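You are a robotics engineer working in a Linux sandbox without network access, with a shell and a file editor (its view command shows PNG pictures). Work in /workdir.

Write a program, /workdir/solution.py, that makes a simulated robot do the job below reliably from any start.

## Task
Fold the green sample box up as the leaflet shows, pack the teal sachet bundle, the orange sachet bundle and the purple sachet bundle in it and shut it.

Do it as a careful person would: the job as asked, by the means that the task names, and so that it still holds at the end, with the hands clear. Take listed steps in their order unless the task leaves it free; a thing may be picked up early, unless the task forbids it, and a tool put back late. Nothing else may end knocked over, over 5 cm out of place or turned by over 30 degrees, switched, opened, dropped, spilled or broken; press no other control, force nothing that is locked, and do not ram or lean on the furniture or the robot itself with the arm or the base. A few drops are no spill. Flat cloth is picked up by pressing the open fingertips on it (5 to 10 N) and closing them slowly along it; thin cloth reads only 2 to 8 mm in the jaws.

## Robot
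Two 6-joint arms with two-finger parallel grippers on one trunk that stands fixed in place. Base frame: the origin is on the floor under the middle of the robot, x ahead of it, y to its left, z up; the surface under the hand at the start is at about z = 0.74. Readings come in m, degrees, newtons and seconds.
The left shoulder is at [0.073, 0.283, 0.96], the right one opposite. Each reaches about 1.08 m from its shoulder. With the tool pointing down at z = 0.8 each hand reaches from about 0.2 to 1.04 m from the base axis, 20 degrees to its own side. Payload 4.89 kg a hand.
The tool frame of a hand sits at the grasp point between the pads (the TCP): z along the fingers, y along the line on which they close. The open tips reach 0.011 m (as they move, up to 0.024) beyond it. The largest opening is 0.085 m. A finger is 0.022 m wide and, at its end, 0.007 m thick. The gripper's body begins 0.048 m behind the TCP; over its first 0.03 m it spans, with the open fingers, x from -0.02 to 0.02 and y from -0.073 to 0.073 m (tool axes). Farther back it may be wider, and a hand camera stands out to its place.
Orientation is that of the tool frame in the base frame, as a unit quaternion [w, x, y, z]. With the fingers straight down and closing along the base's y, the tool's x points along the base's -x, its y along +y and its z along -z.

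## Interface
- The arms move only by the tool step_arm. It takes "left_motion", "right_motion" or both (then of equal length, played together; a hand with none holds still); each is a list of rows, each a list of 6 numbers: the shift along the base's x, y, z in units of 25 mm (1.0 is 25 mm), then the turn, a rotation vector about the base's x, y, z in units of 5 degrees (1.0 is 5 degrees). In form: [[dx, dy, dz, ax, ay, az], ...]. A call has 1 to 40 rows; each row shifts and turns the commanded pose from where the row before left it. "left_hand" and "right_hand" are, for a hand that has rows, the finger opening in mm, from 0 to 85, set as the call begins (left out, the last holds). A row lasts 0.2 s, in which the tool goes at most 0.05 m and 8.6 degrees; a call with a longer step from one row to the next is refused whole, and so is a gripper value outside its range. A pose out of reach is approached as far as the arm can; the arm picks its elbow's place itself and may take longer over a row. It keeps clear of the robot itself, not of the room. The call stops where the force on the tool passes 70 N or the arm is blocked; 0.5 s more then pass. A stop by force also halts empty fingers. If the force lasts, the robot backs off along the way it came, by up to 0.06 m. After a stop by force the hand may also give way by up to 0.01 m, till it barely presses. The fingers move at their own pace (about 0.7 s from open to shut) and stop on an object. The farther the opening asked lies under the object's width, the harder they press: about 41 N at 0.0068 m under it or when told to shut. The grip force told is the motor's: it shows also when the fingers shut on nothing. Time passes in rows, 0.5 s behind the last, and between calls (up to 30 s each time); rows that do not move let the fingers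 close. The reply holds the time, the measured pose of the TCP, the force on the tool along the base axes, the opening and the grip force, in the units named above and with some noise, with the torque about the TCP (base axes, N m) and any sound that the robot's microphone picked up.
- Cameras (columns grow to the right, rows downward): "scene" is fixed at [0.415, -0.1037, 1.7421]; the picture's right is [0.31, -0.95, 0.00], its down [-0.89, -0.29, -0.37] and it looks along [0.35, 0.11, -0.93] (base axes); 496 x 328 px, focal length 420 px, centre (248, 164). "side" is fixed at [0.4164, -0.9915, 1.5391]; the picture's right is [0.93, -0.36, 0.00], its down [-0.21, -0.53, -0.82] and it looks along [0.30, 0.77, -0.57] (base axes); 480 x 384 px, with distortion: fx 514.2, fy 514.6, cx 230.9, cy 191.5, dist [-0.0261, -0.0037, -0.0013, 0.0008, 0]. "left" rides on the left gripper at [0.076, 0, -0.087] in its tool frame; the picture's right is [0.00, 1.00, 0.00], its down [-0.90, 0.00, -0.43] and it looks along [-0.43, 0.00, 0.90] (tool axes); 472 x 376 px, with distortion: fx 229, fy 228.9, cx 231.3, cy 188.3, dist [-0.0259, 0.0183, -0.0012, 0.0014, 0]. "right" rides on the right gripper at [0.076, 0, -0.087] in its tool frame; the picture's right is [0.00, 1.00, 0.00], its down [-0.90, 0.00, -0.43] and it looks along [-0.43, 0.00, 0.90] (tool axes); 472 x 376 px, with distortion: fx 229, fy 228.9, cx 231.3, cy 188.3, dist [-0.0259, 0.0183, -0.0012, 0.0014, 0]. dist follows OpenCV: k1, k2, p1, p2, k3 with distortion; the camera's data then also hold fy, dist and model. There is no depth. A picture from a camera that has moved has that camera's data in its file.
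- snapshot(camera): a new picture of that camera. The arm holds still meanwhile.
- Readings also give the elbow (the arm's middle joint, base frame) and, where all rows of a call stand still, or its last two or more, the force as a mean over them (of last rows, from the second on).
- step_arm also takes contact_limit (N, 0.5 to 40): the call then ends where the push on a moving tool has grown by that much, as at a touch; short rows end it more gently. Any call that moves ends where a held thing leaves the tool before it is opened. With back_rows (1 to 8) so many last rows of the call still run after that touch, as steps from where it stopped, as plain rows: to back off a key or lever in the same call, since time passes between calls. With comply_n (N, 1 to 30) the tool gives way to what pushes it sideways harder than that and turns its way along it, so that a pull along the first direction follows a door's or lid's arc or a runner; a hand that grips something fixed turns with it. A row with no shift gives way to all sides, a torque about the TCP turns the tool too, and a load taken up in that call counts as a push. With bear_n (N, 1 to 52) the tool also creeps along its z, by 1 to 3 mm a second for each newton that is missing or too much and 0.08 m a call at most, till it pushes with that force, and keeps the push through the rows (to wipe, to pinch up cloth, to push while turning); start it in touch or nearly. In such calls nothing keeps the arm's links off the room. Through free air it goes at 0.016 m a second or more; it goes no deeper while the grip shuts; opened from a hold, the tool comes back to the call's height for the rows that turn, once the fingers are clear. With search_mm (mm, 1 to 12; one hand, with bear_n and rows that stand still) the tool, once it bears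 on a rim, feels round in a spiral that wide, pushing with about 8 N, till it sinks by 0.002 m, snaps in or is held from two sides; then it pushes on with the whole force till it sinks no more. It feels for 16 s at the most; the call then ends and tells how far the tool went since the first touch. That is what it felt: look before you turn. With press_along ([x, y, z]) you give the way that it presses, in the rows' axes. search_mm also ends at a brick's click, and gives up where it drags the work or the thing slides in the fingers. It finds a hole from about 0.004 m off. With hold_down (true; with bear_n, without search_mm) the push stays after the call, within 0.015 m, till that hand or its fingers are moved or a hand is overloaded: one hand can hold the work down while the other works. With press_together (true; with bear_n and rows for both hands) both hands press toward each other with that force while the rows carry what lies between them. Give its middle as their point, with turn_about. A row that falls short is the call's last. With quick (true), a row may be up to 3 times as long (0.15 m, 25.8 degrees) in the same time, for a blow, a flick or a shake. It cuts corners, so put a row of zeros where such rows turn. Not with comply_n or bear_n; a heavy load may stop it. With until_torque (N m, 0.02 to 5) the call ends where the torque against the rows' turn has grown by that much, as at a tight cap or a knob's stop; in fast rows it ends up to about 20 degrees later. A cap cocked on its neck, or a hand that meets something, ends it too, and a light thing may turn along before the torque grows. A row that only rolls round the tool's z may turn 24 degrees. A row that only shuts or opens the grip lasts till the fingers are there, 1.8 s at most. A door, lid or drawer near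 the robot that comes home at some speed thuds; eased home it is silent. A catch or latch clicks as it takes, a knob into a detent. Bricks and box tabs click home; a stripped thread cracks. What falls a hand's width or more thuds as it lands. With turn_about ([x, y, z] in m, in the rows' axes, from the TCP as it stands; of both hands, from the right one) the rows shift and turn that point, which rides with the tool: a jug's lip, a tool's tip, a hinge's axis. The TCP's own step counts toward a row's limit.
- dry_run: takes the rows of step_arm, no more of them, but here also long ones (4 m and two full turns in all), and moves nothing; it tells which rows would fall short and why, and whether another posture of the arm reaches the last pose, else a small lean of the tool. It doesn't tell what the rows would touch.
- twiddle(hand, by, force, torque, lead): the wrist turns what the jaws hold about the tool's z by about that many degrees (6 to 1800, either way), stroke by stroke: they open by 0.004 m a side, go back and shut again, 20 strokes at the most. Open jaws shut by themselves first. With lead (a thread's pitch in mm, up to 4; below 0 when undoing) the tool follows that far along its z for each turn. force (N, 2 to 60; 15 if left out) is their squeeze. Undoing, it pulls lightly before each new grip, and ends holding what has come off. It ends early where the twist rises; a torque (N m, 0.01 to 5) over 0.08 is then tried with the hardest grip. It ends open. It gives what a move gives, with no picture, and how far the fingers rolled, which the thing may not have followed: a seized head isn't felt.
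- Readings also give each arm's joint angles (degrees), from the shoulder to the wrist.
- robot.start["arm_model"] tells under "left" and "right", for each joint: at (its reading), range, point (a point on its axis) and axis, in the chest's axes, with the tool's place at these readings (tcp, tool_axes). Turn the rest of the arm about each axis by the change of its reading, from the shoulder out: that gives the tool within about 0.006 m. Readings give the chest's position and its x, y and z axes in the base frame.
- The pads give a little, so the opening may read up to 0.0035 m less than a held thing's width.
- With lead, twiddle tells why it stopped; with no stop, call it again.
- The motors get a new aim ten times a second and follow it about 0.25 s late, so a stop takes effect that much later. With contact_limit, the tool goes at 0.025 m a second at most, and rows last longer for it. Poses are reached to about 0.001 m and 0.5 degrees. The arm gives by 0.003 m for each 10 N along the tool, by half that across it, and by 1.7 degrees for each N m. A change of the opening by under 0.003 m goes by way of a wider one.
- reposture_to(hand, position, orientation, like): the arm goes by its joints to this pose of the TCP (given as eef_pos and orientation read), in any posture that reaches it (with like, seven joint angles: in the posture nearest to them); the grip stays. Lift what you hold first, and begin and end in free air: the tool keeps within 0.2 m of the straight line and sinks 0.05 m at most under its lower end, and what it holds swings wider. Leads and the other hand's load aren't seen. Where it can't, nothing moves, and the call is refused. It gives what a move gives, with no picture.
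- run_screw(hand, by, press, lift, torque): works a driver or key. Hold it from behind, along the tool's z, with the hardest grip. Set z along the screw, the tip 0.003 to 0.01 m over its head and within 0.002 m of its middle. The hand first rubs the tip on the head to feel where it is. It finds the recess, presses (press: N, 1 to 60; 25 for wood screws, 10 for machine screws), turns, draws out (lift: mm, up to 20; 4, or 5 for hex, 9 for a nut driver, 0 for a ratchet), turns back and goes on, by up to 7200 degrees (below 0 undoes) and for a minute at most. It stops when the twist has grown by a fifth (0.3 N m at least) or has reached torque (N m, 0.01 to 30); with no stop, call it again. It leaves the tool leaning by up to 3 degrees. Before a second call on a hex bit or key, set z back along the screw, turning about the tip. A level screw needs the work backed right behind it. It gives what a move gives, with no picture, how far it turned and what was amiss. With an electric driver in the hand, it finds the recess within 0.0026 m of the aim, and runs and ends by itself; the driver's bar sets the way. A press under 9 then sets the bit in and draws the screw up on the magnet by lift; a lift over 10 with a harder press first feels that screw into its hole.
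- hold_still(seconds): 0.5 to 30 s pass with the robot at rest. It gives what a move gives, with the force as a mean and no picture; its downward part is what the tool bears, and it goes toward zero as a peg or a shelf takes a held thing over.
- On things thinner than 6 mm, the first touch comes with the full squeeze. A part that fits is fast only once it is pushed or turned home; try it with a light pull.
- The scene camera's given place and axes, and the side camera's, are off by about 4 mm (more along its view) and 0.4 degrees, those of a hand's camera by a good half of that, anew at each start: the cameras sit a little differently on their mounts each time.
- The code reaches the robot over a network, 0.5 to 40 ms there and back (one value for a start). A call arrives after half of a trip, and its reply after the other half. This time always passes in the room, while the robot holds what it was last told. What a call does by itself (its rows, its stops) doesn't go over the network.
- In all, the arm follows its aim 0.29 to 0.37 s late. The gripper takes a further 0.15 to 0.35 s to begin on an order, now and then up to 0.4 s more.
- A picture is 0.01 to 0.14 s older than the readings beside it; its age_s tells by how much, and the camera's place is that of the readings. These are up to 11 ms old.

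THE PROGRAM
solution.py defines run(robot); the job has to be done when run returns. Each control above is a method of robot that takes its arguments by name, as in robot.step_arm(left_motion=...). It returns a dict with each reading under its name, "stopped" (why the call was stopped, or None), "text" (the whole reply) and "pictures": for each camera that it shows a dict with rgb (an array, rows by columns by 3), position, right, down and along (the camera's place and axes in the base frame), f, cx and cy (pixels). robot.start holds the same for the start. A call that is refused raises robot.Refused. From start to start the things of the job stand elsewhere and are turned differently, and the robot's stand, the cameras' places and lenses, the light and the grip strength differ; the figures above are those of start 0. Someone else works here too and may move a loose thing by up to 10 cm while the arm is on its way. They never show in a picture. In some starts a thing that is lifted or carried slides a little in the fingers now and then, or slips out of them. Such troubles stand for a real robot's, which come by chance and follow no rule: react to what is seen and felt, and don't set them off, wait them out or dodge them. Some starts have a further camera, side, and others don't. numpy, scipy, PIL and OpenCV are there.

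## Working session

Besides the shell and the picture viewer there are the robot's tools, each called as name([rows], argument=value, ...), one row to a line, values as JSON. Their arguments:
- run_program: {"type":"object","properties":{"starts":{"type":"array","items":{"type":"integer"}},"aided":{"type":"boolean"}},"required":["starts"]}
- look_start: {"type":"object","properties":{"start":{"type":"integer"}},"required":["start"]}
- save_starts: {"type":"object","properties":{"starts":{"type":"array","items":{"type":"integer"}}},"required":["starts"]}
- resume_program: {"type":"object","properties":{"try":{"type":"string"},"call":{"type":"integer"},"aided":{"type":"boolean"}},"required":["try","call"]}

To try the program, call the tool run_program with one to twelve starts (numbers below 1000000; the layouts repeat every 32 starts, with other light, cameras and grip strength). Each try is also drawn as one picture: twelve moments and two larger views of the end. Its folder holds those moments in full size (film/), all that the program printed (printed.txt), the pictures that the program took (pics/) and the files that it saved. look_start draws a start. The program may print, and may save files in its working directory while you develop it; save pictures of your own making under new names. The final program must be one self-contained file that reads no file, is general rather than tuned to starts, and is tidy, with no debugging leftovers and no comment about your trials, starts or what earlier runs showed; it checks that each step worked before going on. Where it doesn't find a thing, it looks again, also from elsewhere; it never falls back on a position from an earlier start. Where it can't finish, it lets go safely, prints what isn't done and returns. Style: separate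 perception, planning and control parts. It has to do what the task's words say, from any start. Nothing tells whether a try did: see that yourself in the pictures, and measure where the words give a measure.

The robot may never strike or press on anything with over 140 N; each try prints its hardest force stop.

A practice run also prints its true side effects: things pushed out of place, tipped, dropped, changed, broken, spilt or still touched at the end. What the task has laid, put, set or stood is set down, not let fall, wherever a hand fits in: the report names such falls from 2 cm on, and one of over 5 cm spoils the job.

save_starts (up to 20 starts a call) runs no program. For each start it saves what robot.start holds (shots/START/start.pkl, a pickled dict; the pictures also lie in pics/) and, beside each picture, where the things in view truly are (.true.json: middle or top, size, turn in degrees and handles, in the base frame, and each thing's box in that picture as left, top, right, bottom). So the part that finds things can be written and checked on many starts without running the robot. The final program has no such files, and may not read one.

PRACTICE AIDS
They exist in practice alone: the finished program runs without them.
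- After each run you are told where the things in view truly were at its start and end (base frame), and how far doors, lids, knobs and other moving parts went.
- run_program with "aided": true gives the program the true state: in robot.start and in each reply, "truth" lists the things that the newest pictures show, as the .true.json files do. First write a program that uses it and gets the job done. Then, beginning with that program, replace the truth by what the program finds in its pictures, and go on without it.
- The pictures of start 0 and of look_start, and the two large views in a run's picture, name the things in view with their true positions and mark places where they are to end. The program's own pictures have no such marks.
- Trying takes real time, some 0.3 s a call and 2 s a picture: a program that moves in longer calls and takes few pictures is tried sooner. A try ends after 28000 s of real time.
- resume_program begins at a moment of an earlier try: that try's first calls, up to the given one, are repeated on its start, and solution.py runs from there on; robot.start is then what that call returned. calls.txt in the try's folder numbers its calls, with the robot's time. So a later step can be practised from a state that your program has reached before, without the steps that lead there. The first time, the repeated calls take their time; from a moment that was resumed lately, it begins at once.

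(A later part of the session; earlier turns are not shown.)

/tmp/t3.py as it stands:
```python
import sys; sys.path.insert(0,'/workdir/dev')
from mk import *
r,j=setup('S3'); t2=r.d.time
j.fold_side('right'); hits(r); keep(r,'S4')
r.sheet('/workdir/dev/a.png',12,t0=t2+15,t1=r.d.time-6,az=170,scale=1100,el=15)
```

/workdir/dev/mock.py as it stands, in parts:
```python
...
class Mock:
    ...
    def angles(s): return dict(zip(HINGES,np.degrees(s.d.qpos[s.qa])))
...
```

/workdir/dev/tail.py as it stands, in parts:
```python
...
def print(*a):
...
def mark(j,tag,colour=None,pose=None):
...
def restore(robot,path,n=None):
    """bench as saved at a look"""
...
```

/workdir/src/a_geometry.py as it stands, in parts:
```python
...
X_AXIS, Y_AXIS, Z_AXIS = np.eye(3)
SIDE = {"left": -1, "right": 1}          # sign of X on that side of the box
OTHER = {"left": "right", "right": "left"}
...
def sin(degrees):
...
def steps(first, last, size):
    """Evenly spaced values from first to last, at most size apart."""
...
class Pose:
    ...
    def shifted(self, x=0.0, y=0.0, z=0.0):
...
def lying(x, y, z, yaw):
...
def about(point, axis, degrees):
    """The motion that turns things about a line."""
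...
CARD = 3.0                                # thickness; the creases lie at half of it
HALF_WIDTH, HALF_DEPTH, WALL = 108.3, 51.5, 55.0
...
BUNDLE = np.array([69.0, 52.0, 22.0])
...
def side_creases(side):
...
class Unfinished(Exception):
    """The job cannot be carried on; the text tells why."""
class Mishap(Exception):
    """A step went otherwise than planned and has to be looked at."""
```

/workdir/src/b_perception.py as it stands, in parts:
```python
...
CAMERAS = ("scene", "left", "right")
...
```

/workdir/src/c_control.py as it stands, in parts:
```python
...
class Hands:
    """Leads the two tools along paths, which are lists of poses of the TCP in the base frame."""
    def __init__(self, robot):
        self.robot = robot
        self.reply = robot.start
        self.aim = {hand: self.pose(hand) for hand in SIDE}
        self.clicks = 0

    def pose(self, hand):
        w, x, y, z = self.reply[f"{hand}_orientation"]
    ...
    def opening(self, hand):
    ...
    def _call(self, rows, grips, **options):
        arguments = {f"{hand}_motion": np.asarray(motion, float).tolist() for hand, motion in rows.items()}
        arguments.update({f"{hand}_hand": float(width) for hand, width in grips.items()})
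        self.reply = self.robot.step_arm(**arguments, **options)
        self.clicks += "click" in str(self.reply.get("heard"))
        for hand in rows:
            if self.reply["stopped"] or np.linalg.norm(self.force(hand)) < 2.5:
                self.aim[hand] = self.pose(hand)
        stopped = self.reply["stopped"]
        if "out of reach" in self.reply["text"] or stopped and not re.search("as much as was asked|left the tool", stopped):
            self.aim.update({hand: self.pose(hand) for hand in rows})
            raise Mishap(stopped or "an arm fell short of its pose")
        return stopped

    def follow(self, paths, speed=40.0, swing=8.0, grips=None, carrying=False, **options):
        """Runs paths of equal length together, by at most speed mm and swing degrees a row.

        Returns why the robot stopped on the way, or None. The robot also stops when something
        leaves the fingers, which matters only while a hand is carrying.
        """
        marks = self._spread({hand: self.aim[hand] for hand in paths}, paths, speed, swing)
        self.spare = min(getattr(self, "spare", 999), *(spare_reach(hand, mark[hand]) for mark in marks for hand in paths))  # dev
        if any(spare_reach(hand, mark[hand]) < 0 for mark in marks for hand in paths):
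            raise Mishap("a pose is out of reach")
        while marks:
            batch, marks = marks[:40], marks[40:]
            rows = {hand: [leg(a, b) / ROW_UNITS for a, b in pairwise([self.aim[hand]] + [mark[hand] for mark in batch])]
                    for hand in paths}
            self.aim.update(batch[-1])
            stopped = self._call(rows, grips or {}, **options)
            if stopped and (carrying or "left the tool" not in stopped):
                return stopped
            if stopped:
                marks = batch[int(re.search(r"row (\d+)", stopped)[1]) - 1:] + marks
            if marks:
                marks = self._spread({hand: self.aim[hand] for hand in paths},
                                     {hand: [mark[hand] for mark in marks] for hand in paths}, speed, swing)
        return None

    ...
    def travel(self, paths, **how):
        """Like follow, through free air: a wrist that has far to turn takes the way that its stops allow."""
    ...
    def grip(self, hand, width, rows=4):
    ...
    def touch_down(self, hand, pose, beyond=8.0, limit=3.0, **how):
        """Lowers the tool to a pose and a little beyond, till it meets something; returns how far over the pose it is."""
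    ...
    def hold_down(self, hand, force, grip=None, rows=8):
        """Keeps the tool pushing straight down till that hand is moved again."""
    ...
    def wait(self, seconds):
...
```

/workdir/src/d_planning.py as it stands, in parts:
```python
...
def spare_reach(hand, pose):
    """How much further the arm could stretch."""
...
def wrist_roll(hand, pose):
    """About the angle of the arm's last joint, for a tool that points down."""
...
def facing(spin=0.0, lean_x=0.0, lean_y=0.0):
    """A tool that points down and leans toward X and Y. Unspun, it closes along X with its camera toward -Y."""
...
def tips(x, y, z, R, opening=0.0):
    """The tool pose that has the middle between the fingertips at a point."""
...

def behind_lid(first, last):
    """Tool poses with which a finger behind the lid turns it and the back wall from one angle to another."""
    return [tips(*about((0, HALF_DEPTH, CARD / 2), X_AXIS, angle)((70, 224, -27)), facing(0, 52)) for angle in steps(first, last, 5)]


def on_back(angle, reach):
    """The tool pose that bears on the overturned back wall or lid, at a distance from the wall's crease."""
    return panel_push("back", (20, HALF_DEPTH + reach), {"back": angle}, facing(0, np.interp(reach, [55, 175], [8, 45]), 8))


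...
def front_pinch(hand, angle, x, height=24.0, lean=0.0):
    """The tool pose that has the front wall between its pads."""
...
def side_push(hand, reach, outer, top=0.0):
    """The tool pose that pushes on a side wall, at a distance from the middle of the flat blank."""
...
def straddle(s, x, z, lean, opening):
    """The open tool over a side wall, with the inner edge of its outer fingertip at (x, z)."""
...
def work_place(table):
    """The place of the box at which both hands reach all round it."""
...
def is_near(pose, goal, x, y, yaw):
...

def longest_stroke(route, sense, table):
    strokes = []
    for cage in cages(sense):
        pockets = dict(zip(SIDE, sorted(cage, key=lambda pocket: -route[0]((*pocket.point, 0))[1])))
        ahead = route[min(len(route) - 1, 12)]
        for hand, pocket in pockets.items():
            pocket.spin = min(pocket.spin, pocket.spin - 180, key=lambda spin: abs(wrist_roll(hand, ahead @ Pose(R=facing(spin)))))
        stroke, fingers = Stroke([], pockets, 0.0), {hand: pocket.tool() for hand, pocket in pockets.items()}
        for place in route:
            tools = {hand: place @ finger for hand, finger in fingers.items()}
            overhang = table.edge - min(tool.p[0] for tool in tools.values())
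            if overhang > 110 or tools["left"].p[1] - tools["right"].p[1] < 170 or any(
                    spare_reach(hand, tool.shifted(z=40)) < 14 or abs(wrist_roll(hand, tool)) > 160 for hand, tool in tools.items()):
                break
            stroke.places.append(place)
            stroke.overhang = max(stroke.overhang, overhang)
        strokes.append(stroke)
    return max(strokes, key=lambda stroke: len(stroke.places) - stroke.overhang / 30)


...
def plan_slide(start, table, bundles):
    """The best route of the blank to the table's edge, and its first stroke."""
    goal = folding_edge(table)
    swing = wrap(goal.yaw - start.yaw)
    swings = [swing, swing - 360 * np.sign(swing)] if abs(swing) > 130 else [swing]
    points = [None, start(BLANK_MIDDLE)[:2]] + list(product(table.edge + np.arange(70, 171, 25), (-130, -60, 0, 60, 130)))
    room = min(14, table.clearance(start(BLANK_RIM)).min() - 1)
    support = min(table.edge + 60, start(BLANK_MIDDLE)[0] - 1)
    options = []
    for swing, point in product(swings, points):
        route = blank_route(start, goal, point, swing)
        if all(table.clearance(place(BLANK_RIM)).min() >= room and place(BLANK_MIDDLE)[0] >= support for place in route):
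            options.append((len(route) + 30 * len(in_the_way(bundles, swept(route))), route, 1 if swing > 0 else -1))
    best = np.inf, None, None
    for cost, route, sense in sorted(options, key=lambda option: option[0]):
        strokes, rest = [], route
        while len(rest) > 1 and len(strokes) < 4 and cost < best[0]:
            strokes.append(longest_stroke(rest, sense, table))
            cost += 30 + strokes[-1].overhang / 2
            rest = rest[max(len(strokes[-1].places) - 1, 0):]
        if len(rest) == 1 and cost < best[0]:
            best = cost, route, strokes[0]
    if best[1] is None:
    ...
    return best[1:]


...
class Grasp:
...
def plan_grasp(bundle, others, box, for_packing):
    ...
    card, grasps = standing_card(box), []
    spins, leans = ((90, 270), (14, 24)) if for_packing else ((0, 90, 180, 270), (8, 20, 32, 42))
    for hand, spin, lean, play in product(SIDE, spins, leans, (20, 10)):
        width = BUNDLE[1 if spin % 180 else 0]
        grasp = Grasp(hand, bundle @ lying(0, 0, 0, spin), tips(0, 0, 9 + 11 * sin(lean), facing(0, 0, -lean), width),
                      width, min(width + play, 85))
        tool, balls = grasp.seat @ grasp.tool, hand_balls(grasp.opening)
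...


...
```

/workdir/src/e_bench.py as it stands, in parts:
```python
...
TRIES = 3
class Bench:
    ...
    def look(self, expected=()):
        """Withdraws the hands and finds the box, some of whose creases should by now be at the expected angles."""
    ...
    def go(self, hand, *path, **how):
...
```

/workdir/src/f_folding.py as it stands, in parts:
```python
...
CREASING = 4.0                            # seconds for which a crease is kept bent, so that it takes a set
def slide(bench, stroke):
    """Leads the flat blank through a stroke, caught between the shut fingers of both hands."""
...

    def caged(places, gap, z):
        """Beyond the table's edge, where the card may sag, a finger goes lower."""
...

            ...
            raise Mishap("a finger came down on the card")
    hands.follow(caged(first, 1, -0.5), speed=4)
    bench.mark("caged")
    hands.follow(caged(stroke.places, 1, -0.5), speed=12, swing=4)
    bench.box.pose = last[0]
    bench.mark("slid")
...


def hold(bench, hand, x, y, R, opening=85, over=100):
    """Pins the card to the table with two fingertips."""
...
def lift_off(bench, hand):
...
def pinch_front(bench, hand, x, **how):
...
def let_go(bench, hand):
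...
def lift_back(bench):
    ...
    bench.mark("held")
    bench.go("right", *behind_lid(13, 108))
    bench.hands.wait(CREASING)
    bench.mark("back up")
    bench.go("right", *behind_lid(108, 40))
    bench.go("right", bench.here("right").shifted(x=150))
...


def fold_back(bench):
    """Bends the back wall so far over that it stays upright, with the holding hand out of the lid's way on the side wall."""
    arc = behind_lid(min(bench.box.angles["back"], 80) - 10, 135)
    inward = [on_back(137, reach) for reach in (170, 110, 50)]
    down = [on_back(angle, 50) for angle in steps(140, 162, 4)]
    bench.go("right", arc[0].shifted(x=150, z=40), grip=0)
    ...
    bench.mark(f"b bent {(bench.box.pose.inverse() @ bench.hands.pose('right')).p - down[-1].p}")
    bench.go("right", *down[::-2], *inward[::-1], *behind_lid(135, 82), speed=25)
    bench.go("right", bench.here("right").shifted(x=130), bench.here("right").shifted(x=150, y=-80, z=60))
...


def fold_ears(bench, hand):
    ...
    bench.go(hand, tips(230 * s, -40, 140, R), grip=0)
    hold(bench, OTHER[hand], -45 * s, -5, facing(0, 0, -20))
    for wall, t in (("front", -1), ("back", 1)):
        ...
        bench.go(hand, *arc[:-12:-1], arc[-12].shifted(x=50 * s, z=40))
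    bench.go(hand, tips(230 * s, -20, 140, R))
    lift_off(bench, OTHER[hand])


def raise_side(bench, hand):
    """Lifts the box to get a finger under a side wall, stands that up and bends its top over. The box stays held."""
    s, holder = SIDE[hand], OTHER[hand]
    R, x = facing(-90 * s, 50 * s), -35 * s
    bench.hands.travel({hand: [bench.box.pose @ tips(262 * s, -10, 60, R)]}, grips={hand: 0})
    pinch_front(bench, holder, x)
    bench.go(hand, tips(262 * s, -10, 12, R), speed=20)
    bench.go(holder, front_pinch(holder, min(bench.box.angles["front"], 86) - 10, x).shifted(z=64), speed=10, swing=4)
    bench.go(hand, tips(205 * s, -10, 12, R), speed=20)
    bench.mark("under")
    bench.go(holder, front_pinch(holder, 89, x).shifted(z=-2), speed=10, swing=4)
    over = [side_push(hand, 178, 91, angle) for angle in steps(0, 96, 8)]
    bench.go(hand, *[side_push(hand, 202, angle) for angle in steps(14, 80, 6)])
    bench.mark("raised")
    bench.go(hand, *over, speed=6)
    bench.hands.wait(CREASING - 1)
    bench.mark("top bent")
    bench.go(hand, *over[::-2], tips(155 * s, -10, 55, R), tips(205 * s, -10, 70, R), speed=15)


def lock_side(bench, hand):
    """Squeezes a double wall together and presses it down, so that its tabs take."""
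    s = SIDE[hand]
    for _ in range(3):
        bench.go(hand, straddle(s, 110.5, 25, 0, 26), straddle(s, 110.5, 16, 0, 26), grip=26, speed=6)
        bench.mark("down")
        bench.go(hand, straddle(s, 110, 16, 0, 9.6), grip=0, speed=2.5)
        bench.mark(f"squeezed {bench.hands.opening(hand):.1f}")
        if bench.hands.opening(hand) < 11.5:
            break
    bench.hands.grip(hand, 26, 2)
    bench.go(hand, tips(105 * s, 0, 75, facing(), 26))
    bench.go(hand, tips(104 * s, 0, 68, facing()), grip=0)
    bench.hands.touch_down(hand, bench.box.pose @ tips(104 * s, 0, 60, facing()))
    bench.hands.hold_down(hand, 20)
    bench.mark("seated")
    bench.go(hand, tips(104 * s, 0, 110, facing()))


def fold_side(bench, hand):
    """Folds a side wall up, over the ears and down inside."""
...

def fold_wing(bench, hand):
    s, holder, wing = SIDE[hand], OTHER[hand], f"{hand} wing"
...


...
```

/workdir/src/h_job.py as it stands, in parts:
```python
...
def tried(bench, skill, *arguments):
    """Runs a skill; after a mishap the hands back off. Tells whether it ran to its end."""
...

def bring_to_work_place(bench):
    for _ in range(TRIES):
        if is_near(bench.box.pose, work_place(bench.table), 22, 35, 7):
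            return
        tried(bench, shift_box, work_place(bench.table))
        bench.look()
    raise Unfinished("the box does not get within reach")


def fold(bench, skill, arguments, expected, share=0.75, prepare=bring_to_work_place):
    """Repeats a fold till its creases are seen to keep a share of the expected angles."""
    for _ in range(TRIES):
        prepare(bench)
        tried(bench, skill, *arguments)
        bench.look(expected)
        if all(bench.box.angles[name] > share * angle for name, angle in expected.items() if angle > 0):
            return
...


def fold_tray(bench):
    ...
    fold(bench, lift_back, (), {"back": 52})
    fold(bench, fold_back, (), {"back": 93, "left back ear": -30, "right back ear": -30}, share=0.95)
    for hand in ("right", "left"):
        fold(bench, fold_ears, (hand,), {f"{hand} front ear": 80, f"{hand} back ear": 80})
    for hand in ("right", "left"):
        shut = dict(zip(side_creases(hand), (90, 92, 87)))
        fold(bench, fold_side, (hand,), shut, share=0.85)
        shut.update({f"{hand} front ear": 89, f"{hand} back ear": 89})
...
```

```bash
cd /workdir; cat > dev/ed.py <<'E'
def sub(f,a,b):
    f='/workdir/src/'+f; s=open(f).read(); assert s.count(a)==1,(f,a,s.count(a)); open(f,'w').write(s.replace(a,b))
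def between(f,a,z,b):
    f='/workdir/src/'+f; s=open(f).read(); i=s.index(a); j=s.index(z,i) if z else len(s); open(f,'w').write(s[:i]+b+s[j:])
E
python3 - <<'E'
import sys; sys.path.insert(0,'dev')
from ed import *
between('d_planning.py','def behind_lid','def on_back','''def behind_lid(hand, first, last):
    """Tool poses with which a finger behind the lid turns it and the back wall from one angle to another."""
    s = SIDE[hand]
    return [tips(*about((0, HALF_DEPTH, CARD / 2), X_AXIS, angle)((70 * s, 224, -27)), facing(0, 52 * s)) for angle in steps(first, last, 5)]


''')
sub('f_folding.py','behind_lid(13, 108)','behind_lid("right", 13, 108)')
sub('f_folding.py','behind_lid(108, 40)','behind_lid("right", 108, 40)')
sub('f_folding.py','behind_lid(min(','behind_lid("right", min(')
sub('f_folding.py','behind_lid(135, 82)','behind_lid("right", 135, 82)')
sub('f_folding.py','steps(140, 162, 4)','steps(140, 160, 4)')
sub('f_folding.py','hold(bench, OTHER[hand], -45 * s, -5, facing(0, 0, -20))','hold(bench, OTHER[hand], -18 * s, -5, facing(0, 0, -20))')
sub('f_folding.py','''    bench.go(hand, tips(230 * s, -20, 140, R))
    lift_off(bench, OTHER[hand])
''','''    nudge = behind_lid(hand, 78, 106)
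    beside = nudge[0].shifted(x=140 * s)
    bench.go(hand, tips(230 * s, -20, 140, R), beside, *nudge, speed=30)
    bench.mark("nudged")
    bench.go(hand, *nudge[::-1], beside, beside.shifted(y=-80, z=30), speed=30)
    lift_off(bench, OTHER[hand])
''')
between('f_folding.py','def raise_side','def fold_wing','''def raise_side(bench, hand):
    """Stands a side wall up, lifting the box to get a finger under it if need be. The front wall stays held upright."""
    s, holder, outer = SIDE[hand], OTHER[hand], bench.box.angles[f"{hand} outer"]
    R, x = facing(-90 * s, 50 * s), -35 * s
    bench.hands.travel({hand: [bench.box.pose @ tips(262 * s, -10, 60, R)]}, grips={hand: 0})
    pinch_front(bench, holder, x)
    bench.go(hand, tips(262 * s, -10, 12, R), speed=20)
    if outer < 25:
        bench.go(holder, front_pinch(holder, min(bench.box.angles["front"], 86) - 10, x).shifted(z=64), speed=10, swing=4)
        bench.go(hand, tips(205 * s, -10, 12, R), speed=20)
        bench.mark("under")
    bench.go(holder, front_pinch(holder, 89, x).shifted(z=-2), speed=10, swing=4)
    bench.go(hand, *[side_push(hand, 202 if outer < 25 else 155, angle) for angle in steps(14, 80, 6)], speed=20)
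    bench.mark("raised")


def roll_side(bench, hand):
    """Bends the top of a raised side wall over the ears and leads its end down inside, between the open fingers."""
    s = SIDE[hand]
    over = [side_push(hand, 178, 91, angle) for angle in steps(0, 96, 8)]
    bench.go(hand, *over, speed=6)
    bench.hands.wait(CREASING - 1)
    bench.mark("top bent")
    bench.go(hand, *over[::-2], tips(155 * s, -10, 55, over[0].R), tips(205 * s, -10, 70, over[0].R), speed=15)
    bench.go(hand, straddle(s, 190, 45, 48, 46), grip=46)
    bench.go(hand, straddle(s, 147, 54, 48, 46), straddle(s, 128, 53, 48, 46), straddle(s, 110, 45, 48, 46), speed=7)
    bench.go(hand, *[straddle(s, 110, np.interp(lean, [14, 48], [36, 45]), lean, 46) for lean in steps(48, 14, 4)])
    bench.mark("straddle")
    bench.go(hand, straddle(s, 110, 30, 7, 35), grip=35)


def lock_side(bench, hand):
    """Squeezes a double wall together and presses it down till its tab clicks into the floor."""
    s, clicks = SIDE[hand], bench.hands.clicks
    for _ in range(TRIES):
        bench.go(hand, straddle(s, 110.5, 25, 0, 26), straddle(s, 110.5, 16, 0, 26), grip=26, speed=6)
        bench.go(hand, straddle(s, 110, 16, 0, 9.6), grip=0, speed=2.5)
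        bench.mark(f"squeezed {bench.hands.opening(hand):.1f}")
        if bench.hands.opening(hand) < 11.5:
            break
    bench.hands.grip(hand, 26, 2)
    bench.go(hand, tips(105 * s, 0, 75, facing(), 26))
    bench.mark("opened")
    bench.go(hand, tips(104 * s, 0, 68, facing()), grip=0)
    if bench.hands.touch_down(hand, bench.box.pose @ tips(104 * s, 0, 60, facing())) > -6:
        for force in (20, 36):
            if bench.hands.clicks == clicks:
                bench.hands.hold_down(hand, force)
    bench.mark("seated")
    bench.go(hand, tips(104 * s, 0, 110, facing()))


def fold_side(bench, hand):
    raise_side(bench, hand)
    roll_side(bench, hand)
    lock_side(bench, hand)
    let_go(bench, OTHER[hand])


''')
sub('h_job.py','{"back": 93, "left back ear": -30, "right back ear": -30}, share=0.95','{"back": 94, "left back ear": -35, "right back ear": -35}, share=0.93')
sub('h_job.py','{f"{hand} front ear": 80, f"{hand} back ear": 80}','{f"{hand} front ear": 86, f"{hand} back ear": 83}')
sub('h_job.py','''        shut = dict(zip(side_creases(hand), (90, 92, 87)))
        fold(bench, fold_side, (hand,), shut, share=0.85)''','''        shut = dict(zip(side_creases(hand), (90, 94, 85)))
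        fold(bench, fold_side, (hand,), shut, share=0.8)''')
E
cat dev/t3.py; cat runs/038_start12/log.txt | cut -c1-250; grep -n "STOP\|slid\|caged\|LOOK\|slide" runs/038_start2/log.txt | head -30 | cut -c1-220
```

```text
from pt import *
for s in (range(32) if len(sys.argv)<2 else map(int,sys.argv[1:])):
    P=[pic(f'/workdir/shots/{s}/pics/000_{c}.png') for c in('scene','left','right')]; tp,T=truth(s); t0=time.time()
    B={c:lying(*np.array(T[c+' sachet bundle']['centre'][:2])*1000,740,T[c+' sachet bundle']['yaw']) for c in('teal','orange','purple')}
    out=''
    tb=Table(P,Box(tp),B); goal=folding_edge(tb); pose=tp
    try:
      for it in range(12):
        there=is_near(pose,goal,1,1,1)
        route,st=([pose],None) if there else plan_slide(pose,tb,B)
        tree=swept(route); oth=lambda c:[B[k] for k in B if k!=c]
        bl=in_the_way(B,tree)+[c for c in B if not plan_grasp(B[c],oth(c),Box(pose),True)]
        if bl:
            for c in bl:
                g=plan_grasp(B[c],oth(c),Box(pose),False)
                if g:
                    q=plan_parking(g,oth(c),Box(pose),tb,tree); out+=f' {c[0]}{g.hand[0]}{g.width:.0f}/{g.opening:.0f}/{np.degrees(np.arccos(-g.tool.R[2,2])):.0f}>{np.linalg.norm(q.p-B[c].p):.0f}({q.p[0]:.0f},{q.p[1]:.0f})'; B[c]=Pose(q.p,B[c].R); break
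            else: out+=' NOGRASP'; break
            continue
        if there: break
        pk=st.pockets
        out+=f" [{pk['left'].point[0]:.0f},{pk['left'].point[1]:.0f} {pk['right'].point[0]:.0f},{pk['right'].point[1]:.0f} {len(st.places)}/{len(route)} o{st.overhang:.0f}]"; pose=st.places[-1]
      else: out+=' LOOP'
    except Unfinished as e: out+=' '+str(e)
    print(s,f'{tp.yaw:.0f} e{tb.edge:.0f}',out,f'{time.time()-t0:.0f}s')cat: runs/038_start12/log.txt: No such file or directory
grep: runs/038_start2/log.txt: No such file or directory
```

```bash
cd /workdir; cat runs/038_start12/printed.txt | cut -c1-250 | tail -20; grep -n "STOP\|slid\|caged\|LOOK\|slide" runs/038_start2/printed.txt | head -24 | cut -c1-220; cd dev; time python3 t3.py 12 24 25 16 9 2
```

```text
#16 11S SURVEY [867.2 -59. ] 97.6 err[1.9 1.4] 0.1 ov0.96  cpu24
   edge 678.0 {'teal': (array([742., 205.]), array([3., 0.])), 'orange': (array([1057.,   50.]), array([ 6., -2.])), 'purple': (array([ 896., -360.]), array([-1., -4.]))}
#18 38s inspect teal 0.87 true in box [278.6  92.1  11. ] yaw-12 t0 err[ 1. -1.  0.] -1
#21 44s gripped 51.9 true in box [277.6  92.3  11. ] yaw-13 t0 
#23 49s set down -0.2 true in box [451.1  69.1  11. ] yaw-13 t0 
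#27 53s inspect teal 0.87 true in box [451.1  69.1  11. ] yaw-13 t0 err[ 1. -1.  0.] -1
#31 56S LOOK [867.3 -59. ] 97.5 err[1.9 1.6] 0.1 ov0.96  cpu30
Not done: folding the box, packing the bundles, shutting the box (the orange bundle cannot be taken where it lies)
7:#31 51S LOOK [808.5 -41.2] 143.7 err[-0.5  1. ] -0.0 ov0.96  cpu27
8:#37 63s caged d[-0.1  0.9 -0.5] yaw0 t0  FL [-0.1  1.2  0.2] FR [-0.8 -0.1  0.8] sp102
9:#38 68s slid d[-7.1 -1.1 -0.5] yaw-2 t0 ro=-3 FL [-0.6 -0.1  0.7] FR [0.4 1.3 2.6] sp84
10:#44 73S LOOK [729.4 -13.4] 177.4 err[0.1 0.9] -0.2 ov0.96  cpu31
11:#50 83s caged d[-3.6  1.4  0.5] yaw1 t0  FL [0.7 0.6 0.3] FR [ 0.  -0.1  1.4] sp68
12:#51 84s slid d[-3.6  0.4  0.5] yaw-0 t0  FL [0.1 0.4 0.3] FR [0.9 1.9 2.8] sp74
13:#57 89S LOOK [731.5 -12.5] 179.9 err[0.5 0.8] -0.1 ov0.96  cpu33
14:#63 100s caged d[-1.5  1.5  0.5] yaw0 t0  FL [ 0.1 -0.4  0.6] FR [-1.5  0.9  2.6] sp58
15:#64 101s slid d[-3.   3.   0.5] yaw1 t0  FL [ 0.3 -0.3 -0.4] FR [0.3 0.7 1.4] sp59
16:#70 106S LOOK [725.4  42.6] -179.3 err[0.4 0.8] -0.1 ov0.94  cpu35
17:#77 120s caged d[0.5 0.6 0.5] yaw0 t0  FL [-1.7 -1.5  2.9] FR [ 0.5 -0.9  0.2] sp33
18:   #78 STOP stopped in row 9 (right hand): the force on the tool passed its limit at 70 N (the reading
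19:slide: stopped in row 9 (right hand): the force on the tool passed its limit at 70 N (the readings are from after the stop); the commanded pose is now the measured one
20:#85 132S LOOK [713.   35.9] -161.3 err[0.6 0.8] 0.2 ov0.95  cpu38
21:#92 146s caged d[0.3 0.9 0.5] yaw0 t0  FL [-0.6 -0.9  0.1] FR [ 0.3 -0.2  0.5] sp34
22:   #93 STOP stopped in row 7 (right hand): the force on the tool passed its limit at 70 N (the reading
23:slide: stopped in row 7 (right hand): the force on the tool passed its limit at 70 N (the readings are from after the stop); the commanded pose is now the measured one
24:#100 158S LOOK [703.8  24.6] -150.2 err[0.3 0.5] 0.1 ov0.95  cpu40
25:#107 171s caged d[0.1 0.6 0.5] yaw0 t0  FL [-0.6 -0.8  0. ] FR [2.1 0.3 2.5] sp34
26:#108 176s slid d[-1.  -2.   0.5] yaw-1 t0  FL [-0.1  1.1  0.3] FR [-0.1 -0.4  0.3] sp34
27:#114 181S LOOK [691.3 -34.3] -91.1 err[ 0.4 -0.2] 0.1 ov0.96  cpu42
29:#129 219S LOOK [693.6 -34.9] -90.6 err[ 0.6 -0.3] -0.1 ov0.96 front=80/79 cpu44
34:#150 262S LOOK [694.7 -31.6] -88.4 err[ 0.7 -0.7] -0.0 ov0.96 front=73/72? back=33/32? cpu45
36:   #161 STOP stopped in row 3 (left hand): the held thing left the tool; the commanded pose is now the 
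12 98 e678  tl52/72/8>175(740,380) ol52/72/42>191(1020,240) [160,-64 -128,111 39/80 o80] [-160,-64 104,211 30/34 o48] [-128,111 128,111 5/5 o0] 23s
24 98 e574  ol52/72/8>231(900,260) pr69/85/32>65(980,-440) [128,111 -160,-64 54/91 o3] [-104,211 160,-64 34/34 o0] 20s
25 51 e622  pr52/72/8>45(800,-380) ol52/72/42>33(1020,220) [128,111 -160,-64 22/57 o31] [-104,211 160,-64 32/33 o0] [-128,111 128,111 2/2 o0] 18s
16 -102 e582  ol69/85/20>66(940,400) [-160,64 160,-64 14/14 o0] 3s
9 -107 e574  pr52/72/8>76(780,-300) ol69/85/20>62(940,340) [-160,64 160,-64 12/12 o0] 4s
2 144 e626  pr52/72/8>39(860,-340) [160,-64 -128,111 19/53 o62] [-160,-64 104,211 32/32 o13] 6s
real	1m17.804s
user	1m13.677s
sys	0m0.463s
```

```bash
cd /workdir; python3 - <<'E'
import sys; sys.path.insert(0,'dev')
from ed import *
sub('d_planning.py','''    spins, leans = ((90, 270), (14, 24)) if for_packing else ((0, 90, 180, 270), (8, 20, 32, 42))
    for hand, spin, lean, play in product(SIDE, spins, leans, (20, 10)):
        width = BUNDLE[1 if spin % 180 else 0]
        grasp = Grasp(hand, bundle @ lying(0, 0, 0, spin), tips(0, 0, 9 + 11 * sin(lean), facing(0, 0, -lean), width),
''','''    spins, leans = ((90, 270), (14, 24)) if for_packing else ((0, 90, 180, 270), (8, 20, 32, 42, 45))
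    for hand, spin, lean, play in product(SIDE, spins, leans, (20, 10)):
        width, short = BUNDLE[1 if spin % 180 else 0], 12 * (lean > 42)
        grasp = Grasp(hand, bundle @ lying(0, 0, 0, spin), tips(0, -short, 9 + 11 * sin(lean), facing(0, 0, -lean), width),
''')
E
python3 dev/build.py - <<'E'
def run(robot):
    j=restore(robot,'/workdir/runs/038_start2/state_070.pkl'); j.look()
    route,st=plan_slide(j.box.pose,j.table,j.bundles); print(st.pockets,len(st.places))
    f=Hands.follow
    def follow(h,paths,**k):
        if k.get('swing')==4:
            n=len(paths['left'])
            for i in range(0,n,4):
                r=f(h,{a:p[i:i+4] for a,p in paths.items()},**k)
                print(i,*[x for a in SIDE for x in(a,h.pose(a).p,h.pose(a).p-paths[a][min(i+3,n-1)].p,h.force(a),f'{h.opening(a):.1f}')])
        else: return f(h,paths,**k)
    Hands.follow=follow
    try: slide(j,st)
    except Mishap as e:
        h=j.hands; print(e,*[x for a in SIDE for x in(a,h.pose(a).p,h.force(a))]); print(h.reply['text'][:900])
    for c in CAMERAS: j.hands.robot.snapshot(camera=c)
E
```

```text
(no output)
```

resume_program(try="038_start2", call=70, aided=true)

```text
start 2: the program ran to its end; ended at 134 s after 24 calls; force stops 0; side effects: none; picture: runs/046_start2/film.png
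truly, at the start (base frame, m): green sample box middle [0.808, -0.042, 0.741], turned 144.0 degrees; teal sachet bundle middle [0.778, 0.309, 0.751], turned -162.0 degrees; green sample box inside top [0.806, -0.045, 0.743], turned 144.0 degrees; orange sachet bundle middle [0.905, 0.241, 0.751], turned 114.0 degrees; purple sachet bundle middle [0.874, -0.304, 0.751], turned 73.0 degrees; green sample box right inner wall middle [0.65, 0.075, 0.741], turned to 0.0 degrees (shut 90.0, open 0.0); green sample box right wall top middle [0.674, 0.057, 0.741], turned to 0.0 degrees (shut 90.0, open 0.0); green sample box right front ear middle [0.752, 0.096, 0.741], turned to -0.0 degrees (shut 90.0, open 0.0); green sample box right outer wall middle [0.699, 0.039, 0.741], turned to -0.0 degrees (shut 90.0, open 0.0); green sample box right lid wing middle [0.621, -0.099, 0.741], turned to 0.0 degrees (shut 90.0, open 0.0); green sample box right back ear middle [0.66, -0.029, 0.741], turned to 0.0 degrees (shut 90.0, open 0.0); green sample box tuck flap middle [0.672, -0.228, 0.741], turned to -0.0 degrees (shut 90.0, open 0.0); green sample box lid middle [0.715, -0.168, 0.741], turned to -0.0 degrees (shut 90.0, open 0.0); green sample box back wall middle [0.761, -0.106, 0.741], turned to -0.0 degrees (shut 90.0, open 0.0); green sample box front wall middle [0.855, 0.021, 0.741], turned to 0.0 degrees (shut 90.0, open 0.0); green sample box left lid wing middle [0.809, -0.238, 0.741], turned to 0.0 degrees (shut 90.0, open 0.0)
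truly, at the end (base frame, m): green sample box middle [0.69, -0.034, 0.742], turned -92.0 degrees; teal sachet bundle middle [0.778, 0.309, 0.751], turned -162.0 degrees; green sample box inside top [0.694, -0.035, 0.743], turned -92.0 degrees; orange sachet bundle middle [0.905, 0.241, 0.751], turned 114.0 degrees; purple sachet bundle middle [0.862, -0.335, 0.751], turned 73.0 degrees; green sample box left front ear middle [0.616, 0.095, 0.742], turned to -0.0 degrees (shut 90.0, open 0.0); green sample box right lid wing middle [0.843, -0.156, 0.742], turned to 1.2 degrees (shut 90.0, open 0.0); green sample box left wall top middle [0.695, 0.132, 0.742], turned to 0.0 degrees (shut 90.0, open 0.0); green sample box left outer wall middle [0.694, 0.102, 0.742], turned to 0.0 degrees (shut 90.0, open 0.0); green sample box left inner wall middle [0.696, 0.162, 0.742], turned to 0.0 degrees (shut 90.0, open 0.0); green sample box tuck flap middle [0.92, -0.042, 0.742], turned to 0.1 degrees (shut 90.0, open 0.0); green sample box lid middle [0.846, -0.04, 0.742], turned to -0.0 degrees (shut 90.0, open 0.0); green sample box right back ear middle [0.763, -0.164, 0.742], turned to 0.1 degrees (shut 90.0, open 0.0); green sample box left back ear middle [0.771, 0.09, 0.742], turned to 0.1 degrees (shut 90.0, open 0.0); green sample box front wall middle [0.611, -0.032, 0.742], turned to 0.2 degrees (shut 90.0, open 0.0); green sample box back wall middle [0.769, -0.037, 0.742], turned to -0.0 degrees (shut 90.0, open 0.0)
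truly, parts that move: green sample box right inner wall turns from 90 (shut) to 0 (open) degrees: 0 at the start, 0 to 0 on the way, 0 at the end; green sample box right wall top turns from 90 (shut) to 0 (open) degrees: 0 at the start, 0 to 0.1 on the way, 0.1 at the end; green sample box right front ear turns from 90 (shut) to 0 (open) degrees: -0 at the start, -2.9 to -0 on the way, -1.5 at the end; green sample box right outer wall turns from 90 (shut) to 0 (open) degrees: -0 at the start, -3.9 to -0 on the way, -1.2 at the end; green sample box right lid wing turns from 90 (shut) to 0 (open) degrees: 0 at the start, 0 to 1.2 on the way, 1.2 at the end; green sample box right back ear turns from 90 (shut) to 0 (open) degrees: 0 at the start, 0 to 0.1 on the way, 0.1 at the end; green sample box tuck flap turns from 90 (shut) to 0 (open) degrees: -0 at the start, -0 to 0.1 on the way, 0.1 at the end; green sample box lid turns from 90 (shut) to 0 (open) degrees: -0 at the start, -0 to -0 on the way, -0 at the end
#74 107S LOOK [717.7  44.9] -177.9 err[0.4 0.7] -0.0 ov0.94  cpu2
{'left': Pocket(point=(-159.5, -63.5), outward=(-1, -1), spin=0), 'right': Pocket(point=(104.5, 211), outward=(1, 1), spin=0)} 31
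#81 120s caged d[0.8 0.9 0.5] yaw-0 t0  FL [-0.  -0.3 -0.5] FR [ 1.3  0.3 -0.4] sp45
0 left [858.3 133.9 763.9] [ 0.1 -0.4  0.4] [ 0.8  0.3 -0.1] 0.2 right [ 650.8 -188.1  764. ] [ 1.6 -0.6  0.5] [-2.2  0.   3.3] 0.0
4 left [831.3 154.9 763.8] [1.5 0.3 0.3] [ 2.7 -1.3  4.3] 0.2 right [ 691.8 -203.2  763.8] [ 1.3 -0.3  0.3] [-2.   1.1  2.4] 0.0
8 left [797.9 168.6 763.9] [0.9 0.5 0.4] [ 2.1 -1.   3.4] 0.2 right [ 733.7 -210.4  764. ] [ 0.4 -0.1  0.5] [-1.6 -0.4  2.4] 0.0
12 left [762.7 174.8 763.9] [1.5 0.8 0.4] [1.6 0.  2.5] 0.2 right [ 775.7 -209.9  763.9] [-0.  -0.5  0.4] [-1.2  0.2  1.7] 0.0
16 left [724.5 171.2 763.9] [ 0.4 -0.8  0.4] [ 2.4 -1.7  5.2] 0.2 right [ 816.6 -201.6  764.7] [ 0.4 -1.1  1.2] [ 0.4 -0.5 -0.2] 0.0
20 left [688.  162.2 764. ] [0.7 0.4 0.5] [2.  0.9 4.5] 0.2 right [ 853.2 -182.4  764. ] [0.1 1.8 0.5] [-3.4 -2.1  8.7] 0.0
24 left [651.5 144.4 763.8] [-0.9  0.6  0.3] [1.1 1.1 3.3] 0.2 right [ 884.8 -159.3  763.5] [-0.3  2.   0. ] [-2.8 -3.   6.4] 0.0
28 left [629.  126.6 764.1] [0.5 1.1 0.6] [1.7 0.7 2.5] 0.2 right [ 905.6 -140.7  763.8] [ 0.6 -0.2  0.3] [-2.5 -3.9  7.6] 0.0
#89 132s slid d[-1.  -3.   0.5] yaw-2 t0  FL [-0.7  1.7  2.5] FR [ 3.9 -2.5  7.6] sp34
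```

```bash
cd /workdir; python3 - <<'E'
import sys; sys.path.insert(0,'dev')
from ed import *
sub('d_planning.py','''def longest_stroke(route, sense, table):
''','''def longest_stroke(route, sense, table, margin):
''')
sub('d_planning.py','''            if overhang > 110 or tools["left"].p[1] - tools["right"].p[1] < 170 or any(
                    spare_reach(hand, tool.shifted(z=40)) < 14 or abs(wrist_roll(hand, tool)) > 160 for hand, tool in tools.items()):''',
'''            if overhang > 115 - margin or tools["left"].p[1] - tools["right"].p[1] < 160 + 2 * margin or any(
                    spare_reach(hand, tool.shifted(z=40)) < 10 + margin or abs(wrist_roll(hand, tool)) > 163 - margin / 2
                    for hand, tool in tools.items()):''')
sub('d_planning.py','longest_stroke(rest, sense, table))','longest_stroke(rest, sense, table, margin=12 if strokes else 0))')
sub('f_folding.py','''    hands.follow(caged(first, 1, -0.5), speed=4)
    bench.mark("caged")
    hands.follow(caged(stroke.places, 1, -0.5), speed=12, swing=4)
''','''    hands.follow(caged(first, 1, 0.3), speed=4)
    bench.mark("caged")
    if hands.follow(caged(stroke.places, 1, 0.3), speed=5, contact_limit=25):
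        raise Mishap("the blank does not slide freely")
''')
E
cd dev; (python3 t3.py 2 4 6 11 12 13 15 17 24 25 29 > /tmp/t3a.txt &  python3 t3.py 0 1 3 5 7 8 9 10 14 16 18 19 20 21 22 23 26 27 28 30 31 > /tmp/t3b.txt; wait); cat /tmp/t3a.txt /tmp/t3b.txt
```

```text
2 144 e626  pr52/72/8>39(860,-340) [160,-64 -128,111 20/53 o68] [-160,-64 104,211 31/31 o4] 6s
4 150 e574  tl52/72/8>136(760,280) ol52/72/8>47(880,220) [160,-64 -128,111 20/54 o18] [-160,-64 104,211 31/31 o0] 7s
6 123 e626  [160,-64 -128,111 28/63 o90] [-160,-64 104,211 32/32 o34] 7s
11 96 e626  ol52/72/8>183(700,460) pr52/72/8>59(800,-380) [160,-64 -128,111 40/75 o59] [-160,-64 104,211 33/33 o17] 20s
12 98 e678  tl52/72/8>175(740,380) ol52/72/45>191(1020,240) [160,-64 -128,111 39/80 o80] [-160,-64 104,211 30/34 o48] [-128,111 128,111 5/5 o0] 21s
13 93 e574  tl52/72/8>36(660,340) [160,-64 -128,111 38/74 o9] [-160,-64 104,211 33/33 o0] 10s
15 119 e578  tl52/72/8>138(940,240) pr52/72/8>48(860,-400) [160,-64 -128,111 38/73 o17] [-160,-64 104,211 31/31 o0] 12s
17 99 e626  ol52/72/8>161(780,320) [160,-64 -128,111 37/73 o55] [-160,-64 104,211 33/33 o22] 8s
24 98 e574  ol52/72/8>231(900,260) pr69/85/32>65(980,-440) [128,111 -160,-64 55/91 o10] [-104,211 160,-64 33/33 o0] 16s
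25 51 e622  pr52/72/8>45(800,-380) ol52/72/42>33(1020,220) [128,111 -160,-64 23/57 o37] [-104,211 160,-64 32/32 o0] 16s
29 116 e578  pr52/72/8>34(800,-320) [160,-64 -128,111 32/67 o17] [-160,-64 104,211 31/31 o0] 12s
0 -75 e578  tl52/72/8>34(780,240) pr52/72/8>45(960,-260) [-160,-64 160,64 8/8 o0] 4s
1 -81 e626  pr52/72/8>29(860,-340) [-160,-64 160,64 5/5 o0] 2s
3 -65 e570  pr52/72/8>130(760,-340) [-160,-64 160,64 15/15 o0] 2s
5 -105 e578  pr52/72/8>92(960,-220) [-160,64 160,-64 14/14 o0] 3s
7 -47 e574  ol52/72/8>39(660,340) [-104,211 160,-64 20/20 o0] 2s
8 -110 e578  [-160,64 160,-64 11/11 o0] 1s
9 -107 e574  pr52/72/8>76(780,-300) ol69/85/20>62(940,340) [-160,64 160,-64 12/12 o0] 4s
10 -84 e630  [-160,-64 160,64 8/8 o0] 1s
14 -126 e574  ol52/72/8>121(720,320) [-160,-64 104,211 19/19 o0] 2s
16 -102 e582  ol69/85/20>66(940,400) [-160,64 160,-64 14/14 o0] 3s
18 -67 e574  pr52/72/8>47(960,-180) [-160,-64 160,64 14/14 o0] 4s
19 -60 e582  [-104,211 160,-64 17/17 o0] 1s
20 -101 e578  [-160,64 160,-64 12/12 o0] 1s
21 -91 e574  pr52/72/8>41(840,-360) [-160,64 160,-64 16/16 o0] 3s
22 -67 e630  [-128,111 128,111 11/11 o0] 1s
23 -115 e578  [-160,64 160,-64 13/13 o0] 2s
26 -128 e622  tl52/72/8>23(800,300) [-160,-64 104,211 16/16 o0] 2s
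27 -83 e574  tl52/72/8>55(760,280) [-160,-64 160,64 13/13 o0] 3s
28 -86 e574  pr52/72/8>65(780,-300) [-160,-64 160,64 12/12 o0] 3s
30 -82 e630  pr52/72/8>45(820,-320) [-160,-64 160,64 6/6 o0] 2s
31 -75 e586  [-160,-64 160,64 13/13 o0] 1s
```

```bash
cd /workdir; python3 dev/build.py dev; cd dev; timeout 500 python3 dummy.py 2>&1 | cut -c1-400
```

```text
lift_back: a pose is out of reach
fold_back: a pose is out of reach
12 e678 542s withdraw:21/150 park:31/72 slide:9/158 fold_front:105/79 ?:142/86 fold_ears:43/77 fold_side:130/100 pack:40/78 spread:153/74 fold_wing:120/105 fold_flap:44/118 shut_lid:25/81
12 e678 611s withdraw:21/150 park:31/72 slide:9/158 fold_front:105/79 lift_back:33/80 fold_back:61/91 fold_ears:40/82 fold_side:99/94 pack:44/83 spread:169/79 fold_wing:103/99 fold_flap:112/107 shut_lid:60/82
lift_back: a pose is out of reach
fold_back: a pose is out of reach
12 e678 542s withdraw:21/150 park:31/72 slide:9/158 fold_front:105/79 ?:126/88 fold_ears:37/83 fold_side:121/106 pack:44/83 spread:169/79 fold_wing:126/110 fold_flap:56/125 shut_lid:55/86
12 e678 609s withdraw:21/150 park:31/72 slide:9/158 fold_front:105/79 lift_back:26/79 fold_back:54/96 fold_ears:43/77 fold_side:129/100 pack:40/78 spread:151/75 fold_wing:119/104 fold_flap:100/100 shut_lid:31/78
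0 e578 556s withdraw:60/115 park:38/79 slide:133/80 fold_front:188/78 lift_back:73/79 fold_back:82/82 fold_ears:158/82 fold_side:222/108 pack:63/80 spread:275/78 fold_wing:249/113 fold_flap:167/125 shut_lid:160/84
```

```bash
cd /workdir; python3 - <<'E'
import sys; sys.path.insert(0,'dev')
from ed import *
sub('h_job.py','''    for _ in range(TRIES):
        if is_near(bench.box.pose, work_place(bench.table), 22, 35, 7):
            return
        tried(bench, shift_box, work_place(bench.table))
''','''    goal = work_place(bench.table)
    leeway = (22, 35, 7) if goal.p[0] < 720 else (14, 20, 4.5)
    for _ in range(TRIES):
        if is_near(bench.box.pose, goal, *leeway):
            return
        tried(bench, shift_box, goal)
''')
E
cd dev; python3 - <<'E' 2>&1 | cut -c1-400
from dummy import *
go(12,13.5,19.5,4.4); go(12,13.5,19.5,-4.4); go(22,21,34,6.9); go(22,21,-34,-6.9)
E
cd ..; python3 dev/build.py dev
```

```text
lift_back: a pose is out of reach
fold_back: a pose is out of reach
12 e678 543s withdraw:21/150 park:31/72 slide:9/158 fold_front:105/79 ?:142/86 fold_ears:70/79 fold_side:147/98 pack:38/79 spread:161/75 fold_wing:142/103 fold_flap:64/116 shut_lid:39/81
12 e678 609s withdraw:21/150 park:31/72 slide:9/158 fold_front:105/79 lift_back:21/80 fold_back:49/92 fold_ears:71/79 fold_side:134/96 pack:37/80 spread:162/75 fold_wing:136/101 fold_flap:100/104 shut_lid:43/79
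lift_back: a pose is out of reach
fold_back: a pose is out of reach
22 e630 453s withdraw:125/108 slide:10/101 fold_front:145/79 ?:166/85 fold_ears:74/77 fold_side:157/100 pack:30/79 spread:176/74 fold_wing:150/105 fold_flap:71/118 shut_lid:50/80
22 e630 518s withdraw:100/101 slide:10/101 fold_front:145/79 lift_back:63/80 fold_back:91/90 fold_ears:70/82 fold_side:126/93 pack:39/79 spread:192/79 fold_wing:133/99 fold_flap:139/106 shut_lid:87/82
```

```bash
cd /workdir; python3 - <<'E'
import sys; sys.path.insert(0,'dev')
from ed import *
between('h_job.py','def bring_to_work_place','def fold(','''def bring_to_work_place(bench):
    """Draws the box back if it has strayed: the farther off the table is, or after a reach that failed, the sooner."""
    goal = work_place(bench.table)
    leeway = np.array([20, 28, 6]) * (0.3 if bench.hands.fell_short else np.interp(goal.p[0], [660, 738], [1, 0.65]))
    bench.hands.fell_short = False
    for _ in range(TRIES):
        if is_near(bench.box.pose, goal, *leeway):
            return
        tried(bench, shift_box, goal)
        bench.look()
        leeway = (14, 20, 4.5)
    if not is_near(bench.box.pose, goal, *leeway):
        raise Unfinished("the box does not get within reach")


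''')
sub('c_control.py','''        self.clicks = 0
''','''        self.clicks = 0
        self.fell_short = False
''')
sub('c_control.py','''            raise Mishap(stopped or "an arm fell short of its pose")''','''            self.fell_short = not stopped
            raise Mishap(stopped or "an arm fell short of its pose")''')
sub('c_control.py','''            raise Mishap("a pose is out of reach")''','''            self.fell_short = True
            raise Mishap("a pose is out of reach")''')
E
python3 dev/build.py dev
```

```text
(no output)
```

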